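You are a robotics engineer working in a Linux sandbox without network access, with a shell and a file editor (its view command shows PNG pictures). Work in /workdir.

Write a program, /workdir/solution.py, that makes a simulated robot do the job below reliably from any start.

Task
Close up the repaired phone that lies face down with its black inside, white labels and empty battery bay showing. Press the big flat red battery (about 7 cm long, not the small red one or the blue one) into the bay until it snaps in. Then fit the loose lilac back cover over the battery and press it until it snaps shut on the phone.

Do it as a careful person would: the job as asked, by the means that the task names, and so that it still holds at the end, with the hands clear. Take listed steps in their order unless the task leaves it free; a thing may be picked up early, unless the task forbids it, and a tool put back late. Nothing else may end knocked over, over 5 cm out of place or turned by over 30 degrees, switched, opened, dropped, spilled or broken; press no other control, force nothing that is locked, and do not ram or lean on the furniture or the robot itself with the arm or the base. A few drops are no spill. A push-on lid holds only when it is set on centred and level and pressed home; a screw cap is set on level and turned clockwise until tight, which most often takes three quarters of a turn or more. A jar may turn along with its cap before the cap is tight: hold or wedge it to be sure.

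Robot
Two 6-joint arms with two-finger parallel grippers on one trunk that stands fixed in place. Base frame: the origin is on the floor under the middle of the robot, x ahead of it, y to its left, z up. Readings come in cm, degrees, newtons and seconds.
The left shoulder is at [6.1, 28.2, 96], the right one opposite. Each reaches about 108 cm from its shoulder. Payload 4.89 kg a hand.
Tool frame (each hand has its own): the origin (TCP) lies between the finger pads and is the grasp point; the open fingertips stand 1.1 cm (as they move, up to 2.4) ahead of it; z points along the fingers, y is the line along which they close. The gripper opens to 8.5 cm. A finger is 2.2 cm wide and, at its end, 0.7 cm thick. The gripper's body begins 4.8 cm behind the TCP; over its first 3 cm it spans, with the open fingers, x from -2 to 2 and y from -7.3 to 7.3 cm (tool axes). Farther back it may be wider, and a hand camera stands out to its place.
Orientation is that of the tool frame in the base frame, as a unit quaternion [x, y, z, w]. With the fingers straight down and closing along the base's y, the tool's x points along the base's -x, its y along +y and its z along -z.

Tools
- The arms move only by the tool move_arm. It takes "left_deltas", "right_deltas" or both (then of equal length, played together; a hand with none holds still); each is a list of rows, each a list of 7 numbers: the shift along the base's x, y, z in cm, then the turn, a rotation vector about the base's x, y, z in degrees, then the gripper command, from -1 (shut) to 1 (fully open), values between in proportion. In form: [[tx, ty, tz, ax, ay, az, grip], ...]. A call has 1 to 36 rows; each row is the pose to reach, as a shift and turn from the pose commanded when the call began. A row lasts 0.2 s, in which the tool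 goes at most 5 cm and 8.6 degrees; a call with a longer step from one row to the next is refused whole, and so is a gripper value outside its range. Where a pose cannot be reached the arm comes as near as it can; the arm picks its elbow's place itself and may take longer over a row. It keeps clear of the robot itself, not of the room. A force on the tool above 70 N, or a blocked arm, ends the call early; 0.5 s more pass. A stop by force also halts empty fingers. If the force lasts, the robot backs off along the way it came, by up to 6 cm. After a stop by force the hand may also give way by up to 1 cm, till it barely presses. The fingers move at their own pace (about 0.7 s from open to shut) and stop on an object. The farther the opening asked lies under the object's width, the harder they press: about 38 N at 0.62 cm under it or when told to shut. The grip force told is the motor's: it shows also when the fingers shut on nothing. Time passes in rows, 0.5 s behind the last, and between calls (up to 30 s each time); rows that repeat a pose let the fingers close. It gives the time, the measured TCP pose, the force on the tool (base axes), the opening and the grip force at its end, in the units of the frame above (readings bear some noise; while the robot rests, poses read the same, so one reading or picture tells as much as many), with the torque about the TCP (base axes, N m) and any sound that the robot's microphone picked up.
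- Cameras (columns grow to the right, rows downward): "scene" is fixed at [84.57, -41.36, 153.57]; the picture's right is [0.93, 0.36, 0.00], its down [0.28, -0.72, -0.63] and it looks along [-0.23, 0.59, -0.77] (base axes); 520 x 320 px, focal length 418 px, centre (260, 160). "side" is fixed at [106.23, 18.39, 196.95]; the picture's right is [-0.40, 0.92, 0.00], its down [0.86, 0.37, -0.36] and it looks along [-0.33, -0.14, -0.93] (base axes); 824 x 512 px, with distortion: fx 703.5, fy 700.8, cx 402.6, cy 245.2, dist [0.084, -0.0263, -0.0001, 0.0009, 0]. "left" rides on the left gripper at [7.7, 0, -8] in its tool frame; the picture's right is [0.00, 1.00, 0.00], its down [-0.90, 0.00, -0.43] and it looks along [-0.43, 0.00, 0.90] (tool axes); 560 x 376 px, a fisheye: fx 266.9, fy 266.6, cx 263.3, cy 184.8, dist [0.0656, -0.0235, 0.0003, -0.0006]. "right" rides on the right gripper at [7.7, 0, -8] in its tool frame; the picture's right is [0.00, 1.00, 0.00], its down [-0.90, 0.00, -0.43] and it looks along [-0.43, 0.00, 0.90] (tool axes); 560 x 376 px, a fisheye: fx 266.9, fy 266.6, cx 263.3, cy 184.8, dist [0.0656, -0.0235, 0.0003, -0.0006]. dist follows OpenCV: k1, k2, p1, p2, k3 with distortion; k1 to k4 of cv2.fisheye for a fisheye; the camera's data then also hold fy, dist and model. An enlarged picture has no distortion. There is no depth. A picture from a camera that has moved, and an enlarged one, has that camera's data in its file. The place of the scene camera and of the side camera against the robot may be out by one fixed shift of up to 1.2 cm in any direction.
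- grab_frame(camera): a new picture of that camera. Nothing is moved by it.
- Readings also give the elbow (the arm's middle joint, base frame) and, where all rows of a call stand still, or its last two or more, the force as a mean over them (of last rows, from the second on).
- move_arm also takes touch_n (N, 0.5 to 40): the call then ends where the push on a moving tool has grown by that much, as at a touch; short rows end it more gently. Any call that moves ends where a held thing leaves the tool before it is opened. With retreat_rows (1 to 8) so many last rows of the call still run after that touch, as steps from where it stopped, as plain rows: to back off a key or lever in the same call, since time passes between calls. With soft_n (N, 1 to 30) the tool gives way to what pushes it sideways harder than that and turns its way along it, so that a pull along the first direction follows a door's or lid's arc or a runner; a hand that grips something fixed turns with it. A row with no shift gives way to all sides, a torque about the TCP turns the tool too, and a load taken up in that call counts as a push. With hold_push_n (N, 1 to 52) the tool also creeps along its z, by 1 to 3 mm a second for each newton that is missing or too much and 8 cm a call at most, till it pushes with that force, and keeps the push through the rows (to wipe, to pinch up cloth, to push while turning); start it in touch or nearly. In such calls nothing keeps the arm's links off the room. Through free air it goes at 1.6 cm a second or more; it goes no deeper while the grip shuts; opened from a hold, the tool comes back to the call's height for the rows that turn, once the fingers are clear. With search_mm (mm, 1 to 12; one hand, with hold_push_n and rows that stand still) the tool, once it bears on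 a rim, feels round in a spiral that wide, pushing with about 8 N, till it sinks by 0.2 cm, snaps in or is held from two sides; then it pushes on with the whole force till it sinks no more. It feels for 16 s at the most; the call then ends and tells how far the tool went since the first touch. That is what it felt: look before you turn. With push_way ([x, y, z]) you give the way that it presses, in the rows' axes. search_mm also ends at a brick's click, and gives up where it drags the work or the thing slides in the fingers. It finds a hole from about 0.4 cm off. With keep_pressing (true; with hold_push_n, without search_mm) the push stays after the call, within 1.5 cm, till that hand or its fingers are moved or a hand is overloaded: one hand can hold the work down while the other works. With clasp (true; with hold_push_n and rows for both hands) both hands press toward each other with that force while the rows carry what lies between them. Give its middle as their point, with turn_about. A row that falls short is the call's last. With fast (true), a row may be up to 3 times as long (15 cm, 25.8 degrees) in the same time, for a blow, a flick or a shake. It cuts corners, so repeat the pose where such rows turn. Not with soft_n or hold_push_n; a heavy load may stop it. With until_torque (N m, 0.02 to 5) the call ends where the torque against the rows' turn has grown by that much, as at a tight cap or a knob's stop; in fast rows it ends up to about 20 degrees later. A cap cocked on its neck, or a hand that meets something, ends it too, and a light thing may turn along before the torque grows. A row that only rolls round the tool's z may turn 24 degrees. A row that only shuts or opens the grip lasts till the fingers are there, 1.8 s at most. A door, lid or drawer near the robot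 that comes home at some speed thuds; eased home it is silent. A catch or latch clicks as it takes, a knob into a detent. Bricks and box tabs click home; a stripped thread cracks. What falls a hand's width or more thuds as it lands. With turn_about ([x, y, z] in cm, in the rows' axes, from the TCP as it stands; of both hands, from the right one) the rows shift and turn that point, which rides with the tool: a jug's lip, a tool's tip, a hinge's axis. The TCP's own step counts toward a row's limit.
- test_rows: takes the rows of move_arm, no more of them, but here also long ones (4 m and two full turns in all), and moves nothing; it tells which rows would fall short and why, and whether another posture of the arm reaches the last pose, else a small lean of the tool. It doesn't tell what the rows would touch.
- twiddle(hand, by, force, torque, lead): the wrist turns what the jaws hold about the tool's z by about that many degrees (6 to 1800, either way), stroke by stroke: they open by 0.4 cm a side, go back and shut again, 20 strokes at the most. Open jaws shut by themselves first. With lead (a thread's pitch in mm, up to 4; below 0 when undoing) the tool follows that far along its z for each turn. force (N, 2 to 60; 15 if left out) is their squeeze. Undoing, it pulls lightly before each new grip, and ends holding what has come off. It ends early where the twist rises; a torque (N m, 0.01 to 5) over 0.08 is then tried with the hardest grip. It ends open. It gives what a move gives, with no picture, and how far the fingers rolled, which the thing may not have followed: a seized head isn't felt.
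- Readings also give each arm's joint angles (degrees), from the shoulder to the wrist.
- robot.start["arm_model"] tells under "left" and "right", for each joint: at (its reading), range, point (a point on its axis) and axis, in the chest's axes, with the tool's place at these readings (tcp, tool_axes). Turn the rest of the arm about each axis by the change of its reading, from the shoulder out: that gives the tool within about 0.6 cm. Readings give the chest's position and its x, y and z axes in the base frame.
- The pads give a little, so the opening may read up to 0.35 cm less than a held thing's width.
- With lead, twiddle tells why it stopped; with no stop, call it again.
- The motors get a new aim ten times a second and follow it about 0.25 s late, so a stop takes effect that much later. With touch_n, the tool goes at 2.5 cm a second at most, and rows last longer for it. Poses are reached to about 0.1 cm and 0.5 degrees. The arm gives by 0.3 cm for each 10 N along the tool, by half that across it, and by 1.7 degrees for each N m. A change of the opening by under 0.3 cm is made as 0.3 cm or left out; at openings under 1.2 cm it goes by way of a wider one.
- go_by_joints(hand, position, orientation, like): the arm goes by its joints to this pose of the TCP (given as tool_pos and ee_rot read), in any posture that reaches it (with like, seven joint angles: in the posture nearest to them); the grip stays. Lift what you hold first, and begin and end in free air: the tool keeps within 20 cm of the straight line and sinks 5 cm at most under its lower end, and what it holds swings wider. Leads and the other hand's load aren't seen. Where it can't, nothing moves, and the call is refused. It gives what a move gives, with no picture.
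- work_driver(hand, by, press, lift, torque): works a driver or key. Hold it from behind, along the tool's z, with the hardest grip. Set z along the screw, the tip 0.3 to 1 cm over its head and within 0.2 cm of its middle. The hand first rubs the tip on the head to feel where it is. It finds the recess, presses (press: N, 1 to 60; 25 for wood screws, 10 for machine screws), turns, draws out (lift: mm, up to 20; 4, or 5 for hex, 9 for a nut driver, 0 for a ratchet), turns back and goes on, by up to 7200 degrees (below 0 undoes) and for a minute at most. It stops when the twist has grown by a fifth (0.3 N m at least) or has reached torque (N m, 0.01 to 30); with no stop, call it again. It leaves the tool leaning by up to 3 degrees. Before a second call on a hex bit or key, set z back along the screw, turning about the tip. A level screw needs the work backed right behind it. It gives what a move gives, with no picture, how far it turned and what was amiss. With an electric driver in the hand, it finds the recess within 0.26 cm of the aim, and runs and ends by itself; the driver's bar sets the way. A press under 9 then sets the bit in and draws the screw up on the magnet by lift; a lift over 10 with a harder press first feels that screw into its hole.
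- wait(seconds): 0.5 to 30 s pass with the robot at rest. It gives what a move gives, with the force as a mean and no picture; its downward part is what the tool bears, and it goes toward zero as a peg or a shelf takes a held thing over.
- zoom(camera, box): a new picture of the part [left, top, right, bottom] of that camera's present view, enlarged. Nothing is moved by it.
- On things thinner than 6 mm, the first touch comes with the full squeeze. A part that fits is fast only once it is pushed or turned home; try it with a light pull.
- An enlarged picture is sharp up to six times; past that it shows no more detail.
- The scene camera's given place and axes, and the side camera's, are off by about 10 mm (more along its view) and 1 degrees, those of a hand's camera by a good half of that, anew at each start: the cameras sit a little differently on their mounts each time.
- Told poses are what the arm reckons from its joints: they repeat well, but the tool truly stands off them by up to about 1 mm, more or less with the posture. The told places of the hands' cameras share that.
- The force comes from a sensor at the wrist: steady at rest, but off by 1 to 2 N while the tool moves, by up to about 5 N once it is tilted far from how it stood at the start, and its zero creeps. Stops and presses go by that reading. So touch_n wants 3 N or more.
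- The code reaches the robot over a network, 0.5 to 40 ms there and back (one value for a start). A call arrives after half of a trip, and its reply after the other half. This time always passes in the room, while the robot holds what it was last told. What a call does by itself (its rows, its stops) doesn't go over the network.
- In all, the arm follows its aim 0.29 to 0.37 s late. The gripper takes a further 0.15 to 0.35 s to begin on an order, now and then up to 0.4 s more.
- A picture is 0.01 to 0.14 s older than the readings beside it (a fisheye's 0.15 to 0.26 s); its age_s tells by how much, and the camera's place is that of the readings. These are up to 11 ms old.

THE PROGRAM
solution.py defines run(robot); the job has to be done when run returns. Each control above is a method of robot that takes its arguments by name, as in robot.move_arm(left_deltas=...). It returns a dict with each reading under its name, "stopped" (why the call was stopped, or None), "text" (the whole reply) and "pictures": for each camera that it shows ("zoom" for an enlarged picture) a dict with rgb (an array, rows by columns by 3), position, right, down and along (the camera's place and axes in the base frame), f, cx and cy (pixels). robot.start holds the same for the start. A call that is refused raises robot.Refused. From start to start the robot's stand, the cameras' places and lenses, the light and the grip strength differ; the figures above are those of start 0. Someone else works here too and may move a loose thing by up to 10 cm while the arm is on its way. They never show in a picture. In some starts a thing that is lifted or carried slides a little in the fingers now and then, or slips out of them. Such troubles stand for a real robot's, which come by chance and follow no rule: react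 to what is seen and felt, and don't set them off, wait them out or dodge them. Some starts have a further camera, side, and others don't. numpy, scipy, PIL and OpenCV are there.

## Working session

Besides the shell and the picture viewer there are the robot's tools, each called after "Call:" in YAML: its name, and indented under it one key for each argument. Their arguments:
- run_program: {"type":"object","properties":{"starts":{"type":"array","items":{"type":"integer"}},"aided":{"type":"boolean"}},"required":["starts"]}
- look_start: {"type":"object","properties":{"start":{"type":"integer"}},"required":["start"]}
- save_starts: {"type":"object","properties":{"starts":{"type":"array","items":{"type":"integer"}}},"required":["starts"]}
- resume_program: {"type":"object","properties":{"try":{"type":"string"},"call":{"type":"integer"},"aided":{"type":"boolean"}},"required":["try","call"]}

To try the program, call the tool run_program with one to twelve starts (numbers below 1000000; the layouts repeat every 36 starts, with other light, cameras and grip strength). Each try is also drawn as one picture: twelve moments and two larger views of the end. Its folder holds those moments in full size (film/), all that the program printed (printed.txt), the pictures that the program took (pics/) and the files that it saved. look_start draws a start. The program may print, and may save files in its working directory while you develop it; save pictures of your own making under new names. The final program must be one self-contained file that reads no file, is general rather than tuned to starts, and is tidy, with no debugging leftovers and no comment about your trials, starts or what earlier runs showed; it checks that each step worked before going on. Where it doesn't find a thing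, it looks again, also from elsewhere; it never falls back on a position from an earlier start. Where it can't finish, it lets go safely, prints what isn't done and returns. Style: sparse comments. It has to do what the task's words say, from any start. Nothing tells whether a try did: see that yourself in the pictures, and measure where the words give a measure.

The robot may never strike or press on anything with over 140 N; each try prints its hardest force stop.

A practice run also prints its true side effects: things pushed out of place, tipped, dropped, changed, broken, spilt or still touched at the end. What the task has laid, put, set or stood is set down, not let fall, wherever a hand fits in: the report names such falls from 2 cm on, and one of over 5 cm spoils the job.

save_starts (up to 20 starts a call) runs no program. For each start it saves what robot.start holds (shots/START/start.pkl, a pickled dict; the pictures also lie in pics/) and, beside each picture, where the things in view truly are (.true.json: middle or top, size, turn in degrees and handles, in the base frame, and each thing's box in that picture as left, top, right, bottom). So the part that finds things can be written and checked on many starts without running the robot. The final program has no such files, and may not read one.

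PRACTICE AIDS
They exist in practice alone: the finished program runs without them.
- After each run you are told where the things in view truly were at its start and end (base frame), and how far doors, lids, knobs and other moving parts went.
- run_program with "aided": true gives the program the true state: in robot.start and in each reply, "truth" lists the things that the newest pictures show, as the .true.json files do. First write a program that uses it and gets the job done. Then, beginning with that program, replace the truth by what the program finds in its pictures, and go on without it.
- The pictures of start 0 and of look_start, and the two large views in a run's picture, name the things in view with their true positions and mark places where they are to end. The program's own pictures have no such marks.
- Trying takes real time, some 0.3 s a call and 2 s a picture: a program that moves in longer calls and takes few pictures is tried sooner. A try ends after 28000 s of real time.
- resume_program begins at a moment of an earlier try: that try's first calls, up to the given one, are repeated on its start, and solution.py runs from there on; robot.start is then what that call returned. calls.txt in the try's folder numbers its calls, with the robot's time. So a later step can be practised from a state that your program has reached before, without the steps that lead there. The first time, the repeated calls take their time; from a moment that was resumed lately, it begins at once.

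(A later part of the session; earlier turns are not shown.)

Call:
run_program:
  starts: [0,1,2,3,4,5]

```text
start 0: the program ran to its end; ended at 115 s after 73 calls; force stops 0; side effects: none; picture: runs/012_start0/film.png
truly, at the start (base frame, cm): rear housing middle [84.0, 5.0, 79.1], turned -90.0 degrees; phone battery middle [84.0, -12.0, 78.2], turned -90.0 degrees; back cover middle [84.0, 22.0, 78.2], turned -90.0 degrees; keypad phone middle [84.0, 5.0, 78.4], turned -90.0 degrees
truly, at the end (base frame, cm): rear housing middle [84.0, 5.0, 79.1], turned -90.0 degrees; phone battery middle [82.9, -13.6, 78.2], turned -90.0 degrees; keypad phone middle [84.0, 5.0, 78.4], turned -90.0 degrees; iron cord middle [100.2, -0.2, 78.6]; soldering iron middle [101.5, -27.4, 81.1], turned 0.0 degrees; iron rest middle [101.5, -26.5, 80.0], turned -90.0 degrees; SIM adapter middle [108.2, 2.3, 78.1], turned 4.0 degrees; station heat knob middle [109.9, 1.4, 80.7], turned to -120.0 degrees (shut -120.0, open 120.0); speaker board middle [97.5, -40.0, 78.1], turned -90.0 degrees; screw dish middle [114.5, -20.0, 78.7], turned -90.0 degrees; soldering station middle [113.8, -0.7, 80.5], turned -148.0 degrees; plastic card middle [111.6, 5.6, 78.0], turned -178.0 degrees; brass wool middle [112.5, -30.0, 79.4]; brass wool pot middle [112.5, -30.0, 79.5], turned -90.0 degrees; back cover middle [84.0, 22.0, 78.2], turned -90.0 degrees; sticker film middle [112.8, 10.3, 78.1], turned -166.0 degrees
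truly, parts that move: station heat knob turns from -120 (shut) to 120 (open) degrees: -120 at the start, -120 to -120 on the way, -120 at the end; station power switch turns from -10 (shut) to 10 (open) degrees: -10 at the start, -10 to -10 on the way, -10 at the end
right [ 0.036  0.254 -0.001] [ 0.502  0.708 -0.281] 77.87681926252029 [401, 230, 334, 91, 222, 318]
 locate battery 0.9 [ 83.969 -11.933  78.013] h90.03 s0.07 [0.963 1.    1.   ]
 locate battery 0.94 [ 83.966 -12.039  78.033] h89.07 s0.13 [0.968 1.    1.   ]
 locate battery 0.95 [ 82.849 -13.502  78.003] h90.11 s0.16 [0.935 1.    1.   ]
0 0.0 F38: [ 0. -0.  0.][ 0.1  0.  -0. ] [ 0. -0.  0.][ 0.1  0.  -0. ] [ 0. -0.  0.][ 0.1  0.  -0. ]
20 0.0 F38: [-0.    0.   -0.01][ 0.2  0.1 -0. ] [-0.    0.   -0.01][0.2 0.1 0. ] [-0.    0.   -0.01][ 0.1  0.  -0. ]
20 4.6 F19: LOST move 0 t1.4 row 5 
0 4.6 F17: LOST move 1 t4.1 row 5

start 1: the program ran to its end; ended at 150 s after 86 calls; force stops 0; side effects: none; picture: runs/012_start1/film.png
truly, at the start (base frame, cm): rear housing middle [89.0, 5.0, 79.1], turned -90.0 degrees; back cover middle [89.0, 22.0, 78.2], turned -90.0 degrees; keypad phone middle [89.0, 5.0, 78.4], turned -90.0 degrees; charging socket middle [105.5, 34.5, 78.1], turned -80.0 degrees; charging socket middle [104.5, 52.6, 78.1], turned -40.0 degrees
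truly, at the end (base frame, cm): rear housing middle [89.0, 5.0, 79.1], turned -90.0 degrees; phone battery middle [89.3, -12.0, 78.2], turned -90.0 degrees; housing screw middle [91.1, -0.9, 78.8], turned -90.0 degrees; housing screw middle [86.8, -0.9, 78.8], turned -90.0 degrees; keypad phone middle [89.0, 5.0, 78.4], turned -90.0 degrees; iron cord middle [105.2, -0.2, 78.6]; soldering iron middle [106.5, -27.4, 81.1], turned 0.0 degrees; iron rest middle [106.5, -26.5, 80.0], turned -90.0 degrees; back cover middle [89.0, 22.0, 78.2], turned -90.0 degrees; SIM adapter middle [113.2, 2.3, 78.1], turned 4.0 degrees; station heat knob middle [114.9, 1.4, 80.7], turned to -120.0 degrees (shut -120.0, open 120.0); speaker board middle [102.5, -40.0, 78.1], turned -90.0 degrees; screw dish middle [119.5, -20.0, 78.7], turned -90.0 degrees; soldering station middle [118.8, -0.7, 80.5], turned -148.0 degrees; station power switch middle [118.5, 3.0, 81.3], turned to -10.0 degrees (shut -10.0, open 10.0); plastic card middle [116.6, 5.6, 78.0], turned -178.0 degrees
truly, parts that move: station heat knob turns from -120 (shut) to 120 (open) degrees: -120 at the start, -120 to -120 on the way, -120 at the end; station power switch turns from -10 (shut) to 10 (open) degrees: -10 at the start, -10 to -10 on the way, -10 at the end
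right [0.233 0.441 1.603] [-0.196  0.375 -0.166] 78.00370093108603 [430, 260, 366, 88, 204, 312]
 locate battery 0.79 [ 89.035 -11.996  78.092] h90.15 s0.03 [0.963 1.    1.   ]
0 0.0 F39: [ 0. -0. -0.][ 0.1 -0.   0. ] [-0.  0. -0.][0.1 0.  0. ] [ 0. -0. -0.][0.1 0.  0. ]
20 0.0 F39: [ 0.   -0.    0.01][ 0.1 -0.  -0. ] [ 0. -0.  0.][ 0.1  0.  -0. ] [ 0. -0.  0.][ 0.1 -0.  -0. ]
20 4.6 F17: [0. 0. 0.][0.2 0.  0. ] [0.   0.   0.01][ 0.2 -0.   0. ] [ 0.   -0.    0.01][ 0.2 -0.1  0. ]
0 4.6 F18: [ 0. -0.  0.][-0. -0. -0.] [ 0. -0. -0.][-0. -0. -0.] [ 0. -0.  0.][-0. -0. -0.]

start 2: the program ran to its end; ended at 119 s after 74 calls; force stops 0; side effects: none; picture: runs/012_start2/film.png
truly, at the start (base frame, cm): rear housing middle [89.0, 0.0, 79.1], turned -90.0 degrees; phone battery middle [89.0, -17.0, 78.2], turned -90.0 degrees; back cover middle [89.0, 17.0, 78.2], turned -90.0 degrees; keypad phone middle [89.0, 0.0, 78.4], turned -90.0 degrees
truly, at the end (base frame, cm): rear housing middle [89.0, 0.0, 79.1], turned -90.0 degrees; phone battery middle [84.9, -22.0, 78.2], turned -93.0 degrees; housing screw middle [86.8, -5.9, 78.8], turned -90.0 degrees; housing screw middle [91.1, -5.9, 78.8], turned -90.0 degrees; keypad phone middle [89.0, 0.0, 78.4], turned -90.0 degrees; soldering iron middle [106.5, -32.4, 81.1], turned 0.0 degrees; iron rest middle [106.5, -31.5, 80.0], turned -90.0 degrees; iron cord middle [105.2, -5.2, 78.6]; speaker board middle [102.5, -45.0, 78.1], turned -90.0 degrees; SIM adapter middle [113.2, -2.7, 78.1], turned 4.0 degrees; station heat knob middle [114.9, -3.6, 80.7], turned to -120.0 degrees (shut -120.0, open 120.0); screw dish middle [119.5, -25.0, 78.7], turned -90.0 degrees; brass wool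 middle [117.5, -35.0, 79.4]; brass wool pot middle [117.5, -35.0, 79.5], turned -90.0 degrees; soldering station middle [118.8, -5.7, 80.5], turned -148.0 degrees; station power switch middle [118.5, -2.0, 81.3], turned to -10.0 degrees (shut -10.0, open 10.0)
truly, parts that move: station heat knob turns from -120 (shut) to 120 (open) degrees: -120 at the start, -120 to -120 on the way, -120 at the end; station power switch turns from -10 (shut) to 10 (open) degrees: -10 at the start, -10 to -10 on the way, -10 at the end
right [-0.093  0.101 -1.044] [-0.206 -0.239  0.136] 77.92951549249801 [392, 204, 273, 99, 187, 285]
 locate battery 0.94 [ 89.02  -17.041  77.994] h90.04 s0.05 [0.931 1.    1.   ]
 locate battery 0.96 [ 86.927 -19.812  78.036] h88.89 s0.14 [0.946 1.    1.   ]
 locate battery 0.9 [ 84.97  -22.078  78.063] h86.72 s0.12 [0.946 1.    1.   ]
0 0.0 F34: LOST move 1 t4.4 row 6 
20 0.0 F34: [0.   0.   0.01][ 0.1  0.  -0. ] [0.   0.   0.01][ 0.1  0.  -0. ] [ 0.   -0.    0.01][ 0.1 -0.   0. ]
20 4.6 F20: [ 0.   -0.    0.01][ 0.1  0.  -0. ] [ 0.   -0.    0.01][ 0.1  0.  -0. ] [ 0.   -0.    0.01][ 0.1  0.1 -0. ]
0 4.6 F20: LOST move 1 t4.1 row 6

start 3: the program ran to its end; ended at 142 s after 86 calls; force stops 0; side effects: none; picture: runs/012_start3/film.png
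truly, at the start (base frame, cm): rear housing middle [84.0, 5.0, 79.1], turned -90.0 degrees; back cover middle [84.0, 22.0, 78.2], turned -90.0 degrees; keypad phone middle [84.0, 5.0, 78.4], turned -90.0 degrees; phone battery middle [84.0, -12.0, 78.2], turned -90.0 degrees
truly, at the end (base frame, cm): rear housing middle [84.0, 5.0, 79.1], turned -90.0 degrees; phone battery middle [84.2, -11.9, 78.2], turned -90.0 degrees; keypad phone middle [84.0, 5.0, 78.4], turned -90.0 degrees; iron cord middle [100.2, -0.2, 78.6]; soldering iron middle [101.5, -27.4, 81.1], turned 0.0 degrees; iron rest middle [101.5, -26.5, 80.0], turned -90.0 degrees; SIM adapter middle [108.2, 2.3, 78.1], turned 4.0 degrees; station heat knob middle [109.9, 1.4, 80.7], turned to -120.0 degrees (shut -120.0, open 120.0); back cover middle [84.0, 22.0, 78.2], turned -90.0 degrees; speaker board middle [97.5, -40.0, 78.1], turned -90.0 degrees; screw dish middle [114.5, -20.0, 78.7], turned -90.0 degrees; soldering station middle [113.8, -0.7, 80.5], turned -148.0 degrees; station power switch middle [113.5, 3.0, 81.3], turned to -10.0 degrees (shut -10.0, open 10.0); plastic card middle [111.6, 5.6, 78.0], turned -178.0 degrees; brass wool middle [112.5, -30.0, 79.4]; brass wool pot middle [112.5, -30.0, 79.5], turned -90.0 degrees
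truly, parts that move: station heat knob turns from -120 (shut) to 120 (open) degrees: -120 at the start, -120 to -120 on the way, -120 at the end; station power switch turns from -10 (shut) to 10 (open) degrees: -10 at the start, -10 to -10 on the way, -10 at the end
right [ 0.302 -0.254  0.24 ] [0.208 0.451 0.616] 77.95254017545098 [527, 315, 443, 120, 238, 347]
 locate battery 0.93 [ 84.048 -12.021  78.009] h89.91 s0.07 [0.963 1.    1.   ]
0 0.0 F40: [ 0.   -0.    0.01][0. 0. 0.] [ 0.   -0.    0.01][ 0.  0. -0.] [ 0.   -0.    0.01][ 0. -0. -0.]
20 0.0 F41: [0. 0. 0.][-0.1 -0.  -0. ] [0. 0. 0.][-0.1 -0.  -0. ] [0.   0.   0.01][-0.1 -0.1 -0. ]
20 4.6 F18: [ 0.   -0.    0.01][ 0. -0.  0.] [ 0.   -0.    0.01][0. 0. 0.] [ 0.   -0.    0.01][ 0. -0.  0.]
0 4.6 F19: [ 0.    0.01 -0.  ][ 0.1 -0.   0. ] [-0.    0.01 -0.  ][ 0.1  0.  -0. ] [-0.  0. -0.][ 0.1 -0.  -0. ]

start 4: the program ran to its end; ended at 145 s after 86 calls; force stops 0; side effects: none; picture: runs/012_start4/film.png
truly, at the start (base frame, cm): rear housing middle [89.0, 5.0, 79.1], turned -90.0 degrees; back cover middle [89.0, 22.0, 78.2], turned -90.0 degrees; phone battery middle [89.0, -12.0, 78.2], turned -90.0 degrees; keypad phone middle [89.0, 5.0, 78.4], turned -90.0 degrees
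truly, at the end (base frame, cm): rear housing middle [89.0, 5.0, 79.1], turned -90.0 degrees; phone battery middle [88.6, -11.9, 78.2], turned -90.0 degrees; keypad phone middle [89.0, 5.0, 78.4], turned -90.0 degrees; iron cord middle [105.2, -0.2, 78.6]; soldering iron middle [106.5, -27.4, 81.1], turned 0.0 degrees; iron rest middle [106.5, -26.5, 80.0], turned -90.0 degrees; SIM adapter middle [113.2, 2.3, 78.1], turned 4.0 degrees; station heat knob middle [114.9, 1.4, 80.7], turned to -120.0 degrees (shut -120.0, open 120.0); speaker board middle [102.5, -40.0, 78.1], turned -90.0 degrees; screw dish middle [119.5, -20.0, 78.7], turned -90.0 degrees; soldering station middle [118.8, -0.7, 80.5], turned -148.0 degrees; station power switch middle [118.5, 3.0, 81.3], turned to -10.0 degrees (shut -10.0, open 10.0); plastic card middle [116.6, 5.6, 78.0], turned -178.0 degrees; brass wool middle [117.5, -30.0, 79.4]; back cover middle [89.0, 22.0, 78.2], turned -90.0 degrees; brass wool pot middle [117.5, -30.0, 79.5], turned -90.0 degrees
truly, parts that move: station heat knob turns from -120 (shut) to 120 (open) degrees: -120 at the start, -120 to -120 on the way, -120 at the end; station power switch turns from -10 (shut) to 10 (open) degrees: -10 at the start, -10 to -10 on the way, -10 at the end
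right [ 0.045 -0.401 -0.389] [-0.432  0.123 -0.129] 77.93501110304092 [618, 371, 565, 160, 335, 524]
 locate battery 0.93 [ 88.94  -12.156  78.03 ] h90.02 s0.06 [0.963 1.    1.   ]
0 0.0 F30: [ 0. -0.  0.][-0.1  0.   0. ] [ 0.   -0.    0.01][-0.1  0.  -0. ] [ 0.   -0.    0.01][-0.1  0.   0. ]
20 0.0 F30: [-0. -0.  0.][ 0.1  0.  -0. ] [-0. -0.  0.][ 0.1  0.  -0. ] [-0. -0.  0.][ 0.1  0.  -0. ]
20 4.6 F17: [-0.    0.   -0.01][ 0.  0. -0.] [-0.    0.   -0.01][ 0.1  0.1 -0. ] [-0.    0.   -0.01][ 0.  0. -0.]
0 4.6 F17: [0. 0. 0.][ 0.  0. -0.] [0.   0.   0.01][ 0.1  0.  -0. ] [0. 0. 0.][ 0.1  0.  -0. ]

start 5: the program ran to its end; ended at 147 s after 86 calls; force stops 0; side effects: none; picture: runs/012_start5/film.png
truly, at the start (base frame, cm): rear housing middle [89.0, 0.0, 79.1], turned -90.0 degrees; phone battery middle [89.0, -17.0, 78.2], turned -90.0 degrees; keypad phone middle [89.0, 0.0, 78.4], turned -90.0 degrees
truly, at the end (base frame, cm): rear housing middle [89.0, 0.0, 79.1], turned -90.0 degrees; phone battery middle [89.3, -17.0, 78.2], turned -90.0 degrees; keypad phone middle [89.0, 0.0, 78.4], turned -90.0 degrees; iron cord middle [105.2, -5.2, 78.6]; soldering iron middle [106.5, -32.4, 81.1], turned 0.0 degrees; iron rest middle [106.5, -31.5, 80.0], turned -90.0 degrees; SIM adapter middle [113.2, -2.7, 78.1], turned 4.0 degrees; station heat knob middle [114.9, -3.6, 80.7], turned to -120.0 degrees (shut -120.0, open 120.0); speaker board middle [102.5, -45.0, 78.1], turned -90.0 degrees; screw dish middle [119.5, -25.0, 78.7], turned -90.0 degrees; soldering station middle [118.8, -5.7, 80.5], turned -148.0 degrees; station power switch middle [118.5, -2.0, 81.3], turned to -10.0 degrees (shut -10.0, open 10.0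); plastic card middle [116.6, 0.6, 78.0], turned -178.0 degrees; brass wool middle [117.5, -35.0, 79.4]; brass wool pot middle [117.5, -35.0, 79.5], turned -90.0 degrees; back cover middle [89.0, 17.0, 78.2], turned -90.0 degrees
truly, parts that move: station heat knob turns from -120 (shut) to 120 (open) degrees: -120 at the start, -120 to -120 on the way, -120 at the end; station power switch turns from -10 (shut) to 10 (open) degrees: -10 at the start, -10 to -10 on the way, -10 at the end
right [ 0.244 -0.094 -0.377] [-0.045 -0.156  0.799] 78.01565773911751 [576, 387, 561, 167, 334, 545]
 locate battery 0.85 [ 89.005 -17.083  78.122] h89.90 s0.07 [0.931 1.    1.   ]
0 0.0 F44: [-0.01  0.   -0.01][ 0.  0. -0.] [-0.01  0.   -0.01][ 0.  0. -0.] [-0.  0. -0.][ 0.1  0.  -0. ]
20 0.0 F44: [-0. -0.  0.][-0. -0. -0.] [-0. -0.  0.][-0.1 -0.  -0. ] [-0. -0.  0.][-0.  0. -0.]
20 4.6 F22: [ 0.  0. -0.][ 0. -0. -0.] [ 0.  0. -0.][-0. -0. -0.] [ 0.  0. -0.][-0. -0. -0.]
0 4.6 F17: [-0.01  0.   -0.02][0. 0. 0.] [-0.01  0.01 -0.02][0. 0. 0.] [-0.01  0.   -0.02][ 0. -0.  0.]
```

```bash
cd /workdir && ls && cat core.py
```

```text
arm.py
ba.py
ba2.py
ba3.py
base0.py
core.py
dbg.py
exp1.py
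exp2.py
exp3.py
exp4.py
fitm.py
geo.py
geo2.py
he_battery.pkl
he_cover.pkl
he_phone.pkl
lg.py
lib0.py
m1.png
m2.png
mont.py
pics
runs
shots
solution.py
start0
survey.py
t1.py
t2.py
tile.py
"""Snap the red battery into the open phone, then snap the back cover on.

Lengths are in cm. Poses are 4x4 matrices in the base frame. A part's own frame lies in the middle of
its underside: x along it toward the phone's speaker end, y across it, z up.
"""
import cv2
import numpy as np
from scipy.ndimage import gaussian_filter1d, map_coordinates
from scipy.optimize import least_squares
from scipy.spatial.transform import Rotation

inv = np.linalg.inv
norm = np.linalg.norm


# ---------------------------------------------------------------- geometry

def pose(position=(0, 0, 0), turn=(0, 0, 0)):
    """Pose from a position and a rotation vector in degrees."""
    T = np.eye(4)
    T[:3, :3] = Rotation.from_rotvec(turn, degrees=True).as_matrix()
    T[:3, 3] = position
    return T


def turn_of(T):
    return Rotation.from_matrix(T[:3, :3]).as_rotvec(degrees=True)


def apply(T, points):
    return np.asarray(points, float) @ T[:3, :3].T + T[:3, 3]


def shifted(T, shift):
    return pose(shift) @ T


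def heading_of(T):
    return np.degrees(np.arctan2(T[1, 0], T[0, 0]))


def slope_of(T):
    return np.degrees(np.arccos(np.clip(T[2, 2], -1, 1)))


def tool_pose(position, heading, lean=0.0):
    """Fingers down, the camera on the side of heading, the fingers leaning toward that side."""
    return pose(position, (0, 0, heading)) @ pose(turn=(0, -lean, 0)) @ pose(turn=(180, 0, 0))


def fingertip(opening):
    """How far the fingertips stand ahead of the TCP: they swing on a link as the jaws close."""
    return np.sqrt(5.715 ** 2 - (opening / 2 - 0.55) ** 2) - 3.275


# ---------------------------------------------------------------- cameras

class View:
    """A hand camera's picture; mount corrects the camera's told pose."""

    def __init__(self, picture, mount):
        self.rgb = picture["rgb"]
        self.size = np.array(self.rgb.shape[1::-1])
        self.focal = np.array([picture["f"], picture.get("fy", picture["f"])])
        self.centre = np.array([picture["cx"], picture["cy"]]) - 0.5
        self.fisheye = picture["dist"] if picture.get("model") == "fisheye" else None
        axes = np.column_stack([picture["right"], picture["down"], picture["along"]])
        self.told = pose(picture["position"], Rotation.from_matrix(axes).as_rotvec(degrees=True))
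        self.pose = self.told @ mount

    def _bend(self, angle):
        return angle * np.polyval([*self.fisheye[::-1], 1], angle ** 2)

    def project(self, points):
        p = apply(inv(self.pose), points)
        if self.fisheye is None:
            return self.centre + self.focal * p[..., :2] / np.maximum(p[..., 2:], 1e-3)
        r = norm(p[..., :2], axis=-1, keepdims=True) + 1e-9
        return self.centre + self.focal * p[..., :2] / r * self._bend(np.minimum(np.arctan2(r, p[..., 2:]), 1.5))

    def rays(self, pixels):
        """Unit rays of a fisheye picture, in the camera's frame."""
        q = (pixels - self.centre) / self.focal
        r = norm(q, axis=1, keepdims=True) + 1e-9
        angles = np.linspace(0, 1.5, 600)
        angle = np.interp(r, self._bend(angles), angles)
        return np.hstack([np.sin(angle) * q / r, np.cos(angle)])

    def inside(self, pixels, margin=2):
        return np.all((pixels >= margin) & (pixels < self.size - margin), axis=-1)

    def channel(self, name, gamma=1.0):
        r, g, b = np.moveaxis(255 * (self.rgb.astype(np.float32) / 255) ** gamma, -1, 0)
        return {"redness": r - g, "green": g, "blue": b}[name]


def features(view):
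    grey = cv2.createCLAHE(3.0, (8, 6)).apply(cv2.cvtColor(view.rgb, cv2.COLOR_RGB2GRAY))
    keys, words = cv2.SIFT_create(2500, contrastThreshold=0.02, enable_precise_upscale=True).detectAndCompute(grey, None)
    return np.array([k.pt for k in keys]), words


def shared_rays(a, b, seen_a, seen_b):
    """Rays to the features in both views, without those that ride along with the camera."""
    pairs = cv2.BFMatcher().knnMatch(seen_a[1], seen_b[1], k=2)
    i, j = np.array([(m.queryIdx, m.trainIdx) for m, n in pairs if m.distance < 0.8 * n.distance]).reshape(-1, 2).T
    moved = norm(seen_a[0][i] - seen_b[0][j], axis=1) > 5
    return a.rays(seen_a[0][i[moved]]), b.rays(seen_b[0][j[moved]])


def transfer_error(Ta, Tb, rays_a, rays_b, height):
    """Angle (radians) by which rays miss each other if their features lie on a level plane."""
    d = rays_a @ Ta[:3, :3].T
    points = Ta[:3, 3] + d * (height - Ta[2, 3]) / np.minimum(d[:, 2:], -0.05)
    p = apply(inv(Tb), points)
    return p / norm(p, axis=1, keepdims=True) - rays_b


def calibrate(views):
    """The camera's mounting error and the bench's height, from the bench's grain in several views.

    The first two views differ by a shift alone. Also gives the number of features that agree.
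    """
    seen = [features(v) for v in views]
    links = [(a, b, *shared_rays(views[a], views[b], seen[a], seen[b]))
             for b in range(len(views)) for a in range(b)]

    def errors(x, links):
        mount = pose(x[:3], x[3:6])
        return [transfer_error(views[a].told @ mount, views[b].told @ mount, p, q, x[6]) for a, b, p, q in links]

    heights = views[0].told[2, 3] - np.arange(12, 60, 0.25)
    votes = [np.exp(-(norm(errors([0] * 6 + [z], links[:1])[0], axis=1) / 0.015) ** 2).sum() for z in heights]
    x = np.array([0.0] * 6 + [heights[np.argmax(votes)]])
    for gate in (0.15, 0.04, 0.012, 0.006):
        near = [norm(e, axis=1) < gate for e in errors(x, links)]
        kept = [(a, b, p[k], q[k]) for (a, b, p, q), k in zip(links, near)]
        x = least_squares(lambda y: np.r_[np.vstack(errors(y, kept)).ravel() * 4 / gate, y[:6] / 0.7], x,
                          loss="cauchy").x
    return pose(x[:3], x[3:6]), x[6], [int(k.sum()) for k in near]


# ---------------------------------------------------------------- the parts' looks

def rectangle(x0, x1, y0, y1, z, radius=0.0, spacing=0.15):
    """Rows of point and outward normal round a rectangle with rounded corners."""
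    rows, inset = [], max(radius, 0.12)
    for x in np.arange(x0 + inset, x1 - inset, spacing):
        rows += [(x, y0, z, 0, -1, 0), (x, y1, z, 0, 1, 0)]
    for y in np.arange(y0 + inset, y1 - inset, spacing):
        rows += [(x0, y, z, -1, 0, 0), (x1, y, z, 1, 0, 0)]
    return np.array(rows)


def circle(x, y, z, radius, count=16):
    a = np.linspace(0, 2 * np.pi, count, endpoint=False)
    normals = np.column_stack([np.cos(a), np.sin(a), 0 * a])
    return np.hstack([[x, y, z] + radius * normals, normals])


class Edges:
    """Edge points of a part; sign is 1 where the inside is the brighter in that channel."""

    def __init__(self, rows, channel, sign=1, outline=False):
        self.points, self.normals = rows[:, :3], rows[:, 3:]
        self.channel, self.sign, self.outline = channel, sign, outline


class Part:
    """patches paint the part from above, for the coarse search: (x0, x1, y0, y1, shade)."""

    def __init__(self, name, size, channel, ground, patches, edges):
        self.name, self.edges = name, edges
        self.length, self.width, self.height = size
        self.channel, self.ground, self.patches = channel, ground, patches

    def corners(self, T, margin=0.0):
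        x, y = self.length / 2 + margin, self.width / 2 + margin
        return apply(T, [(a * x, b * y, z) for a in (-1, 1) for b in (-1, 1) for z in (0, self.height)])

    def template(self, cell, heading):
        half = np.abs(self.corners(pose(turn=(0, 0, heading)), 1.0)).max(axis=0)[:2]
        n = np.ceil(half / cell).astype(int)
        x, y = np.mgrid[-n[0]:n[0] + 1, -n[1]:n[1] + 1] * cell
        c, s = np.cos(np.radians(heading)), np.sin(np.radians(heading))
        x, y = c * x + s * y, c * y - s * x
        image = np.full(x.shape, self.ground, np.float32)
        for x0, x1, y0, y1, shade in self.patches:
            image[(x > x0) & (x < x1) & (y > y0) & (y < y1)] = shade
        mask = (abs(x) < self.length / 2 + 1.0) & (abs(y) < self.width / 2 + 1.0)
        return cv2.GaussianBlur(image, (0, 0), 0.8), mask.astype(np.float32)


BATTERY_LABEL = (2.243, 3.014, -0.239, 1.97)
BATTERY = Part("battery", (7.1, 4.77, 0.49), "redness", 0.0,
               [(-3.55, 3.55, -2.375, 2.375, 1.0), (*BATTERY_LABEL, 0.0), (-2.9, -2.2, -1.6, 1.6, 0.4)],
               [Edges(rectangle(-3.55, 3.55, -2.375, 2.375, 0.48, spacing=0.2), "redness", outline=True),
                Edges(rectangle(*BATTERY_LABEL, 0.51, spacing=0.1), "green"),
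                Edges(rectangle(-0.987, 0.428, -0.936, 0.936, 0.51, radius=0.2), "green")])

GRILLE = (4.0, 4.895, -1.065, 0.69)
COVER = Part("cover", (12.86, 5.58, 0.48), "blue", 0.0,
             [(-6.43, 6.43, -2.785, 2.785, 1.0), (*GRILLE, 0.4)],
             [Edges(rectangle(-6.43, 6.43, -2.785, 2.785, 0.47, radius=0.8, spacing=0.2), "blue", outline=True),
              Edges(np.array([(x, y, 0.48, n, 0, 0) for x, n in ((4.0, -1), (4.895, 1)) for y in np.linspace(-0.99, 0.615, 7)]
                             + [(x, y, 0.48, 0, n, 0) for y, n in ((-1.065, -1), (0.69, 1)) for x in (4.12, 4.45, 4.78)]), "blue", -1)])

BAY_LABELS = [(-0.408, 2.916, -1.827, 1.827), (-3.397, -0.997, 0.398, 1.797), (-3.397, -0.997, -1.797, -0.398)]
STICKER = (-5.85, -4.75, -0.81, 1.59)
SCREWS = Edges(np.vstack([circle(x, y, 1.07, 0.155) for x in (-5.842, 5.842) for y in (-2.147, 2.147)]), "green")
PHONE = Part("phone", (12.6, 5.4, 1.44), "green", 0.4,
             [(-6.3, 6.3, -2.7, 2.7, 0.0), (*BAY_LABELS[0], 1.0), (*BAY_LABELS[1], 0.6), (*BAY_LABELS[2], 0.6), (*STICKER, 0.4)],
             [Edges(np.vstack([rectangle(*r, 0.95, spacing=0.2) for r in BAY_LABELS]), "green"), SCREWS])


def candidates(view, part, bench, count=3, cell=0.25):
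    """Poses at which the view, redrawn from above, looks most like the part."""
    z = bench + part.height
    reach = min(1.8 * (view.pose[2, 3] - z), 45)
    origin = view.pose[:2, 3] - reach
    x, y = np.mgrid[:2 * reach:cell, :2 * reach:cell]
    pixels = view.project(np.stack([x + origin[0], y + origin[1], np.full_like(x, z)], -1)).astype(np.float32)
    image = cv2.remap(cv2.GaussianBlur(view.channel(part.channel), (0, 0), 1.0), pixels[..., 0], pixels[..., 1],
                      cv2.INTER_LINEAR, borderMode=cv2.BORDER_REPLICATE)
    best, best_heading = np.zeros(image.shape), np.zeros(image.shape)
    for heading in range(0, 360, 5):
        template, mask = part.template(cell, heading)
        template = (template - (template * mask).sum() / mask.sum()) * mask
        mean = cv2.filter2D(image, -1, mask / mask.sum())
        spread = np.maximum(cv2.filter2D(image * image, -1, mask / mask.sum()) - mean * mean, 0)
        score = cv2.filter2D(image, -1, template) / (norm(template) * np.sqrt(mask.sum() * (spread + 60)))
        best_heading[score > best] = heading
        best = np.maximum(best, score)
    best[~view.inside(pixels)] = 0
    found = []
    for _ in range(count):
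        i = np.unravel_index(best.argmax(), best.shape)
        if best[i] > 0.4:
            found.append((best[i], pose((x[i] + origin[0], y[i] + origin[1], bench), (0, 0, best_heading[i]))))
        best[np.hypot(x - x[i], y - y[i]) < 4] = 0
    return found


def find_edges(view, image, edges, T, span):
    """The strongest step of the right sign across each edge point, within span (cm)."""
    points, normals = apply(T, edges.points), edges.normals @ T[:3, :3].T
    pixels = view.project(points)
    along = view.project(points + 0.02 * np.cross(T[:3, 2], normals)) - pixels
    along /= norm(along, axis=1, keepdims=True)
    across = along[:, ::-1] * [1, -1]
    scale = np.sum((view.project(points + 0.02 * normals) - pixels) * across, axis=1) / 0.02
    across *= np.sign(scale)[:, None]
    usable = view.inside(pixels, 4)
    if edges.outline:  # where a side face shows, the outline is not the top's edge
        usable &= np.sum((view.pose[:3, 3] - points) * normals, axis=1) < 0.3
    steps = np.arange(-1, 1.001, 0.025)[None] * (span * abs(scale)[:, None] + 2)
    samples = (pixels[:, None, None] + steps[..., None, None] * across[:, None, None]
               + np.array([-1, 0, 1])[:, None] * along[:, None, None])
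    profile = map_coordinates(image, [samples[..., 1], samples[..., 0]], order=1, mode="nearest").mean(axis=2)
    pitch = steps[:, 1] - steps[:, 0]
    slope = -edges.sign * gaussian_filter1d(profile, max(0.8 / np.median(pitch), 0.7), order=1, mode="nearest") / pitch[:, None]
    k = slope[:, 1:-1].argmax(axis=1) + 1
    a, b, c = (slope[np.arange(len(k)), k + d] for d in (-1, 0, 1))
    peak = (b >= a) & (b >= c) & (b > 1.0)
    offset = steps[np.arange(len(k)), k] + pitch * np.clip(0.5 * (c - a) / np.maximum(2 * b - a - c, 1e-6), -1, 1)
    good = usable & peak & (b > 0.25 * np.median(b[usable]) if usable.any() else False)
    return edges.points[good], (pixels + offset[:, None] * across)[good], across[good], abs(scale[good]), usable.sum()


def fit(view, part, guess, spans=(0.4, 0.2, 0.1, 0.06), give=(0.05, 0.2), sway=10.0):
    """Refine a pose on the part's edges. Gives the pose and the share of each set of edges that agrees.

    give is how far the height (cm) and the slope (degrees) may be off the guess.
    """
    images = {e.channel: cv2.GaussianBlur(view.channel(e.channel, 2.2), (0, 0), 0.6) for e in part.edges}
    loose = np.array([sway, sway, give[0], give[1], give[1], sway * 10])
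    x = np.zeros(6)
    for span in spans:
        found = [find_edges(view, images[e.channel], e, guess @ pose(x[:3], x[3:]), span) for e in part.edges]
        points, pixels, across, scale = (np.concatenate([f[k] for f in found]) for k in range(4))
        if len(points) < 12:
            return guess, np.zeros(len(found))

        def misses(y):
            return np.sum((view.project(apply(guess @ pose(y[:3], y[3:]), points)) - pixels) * across, axis=1) / scale

        for _ in range(4):
            weight = 1 / np.sqrt(1 + (misses(x) / (span / 5)) ** 2) / (span / 2)
            x = least_squares(lambda y: np.r_[misses(y) * weight, y / loose], x, method="lm").x
    agree = np.split(abs(misses(x)) < 0.02 + 0.4 / scale, np.cumsum([len(f[0]) for f in found])[:-1])
    return guess @ pose(x[:3], x[3:]), np.array([a.sum() / max(f[4], 0.5 * len(e.points)) for a, f, e in zip(agree, found, part.edges)])
```

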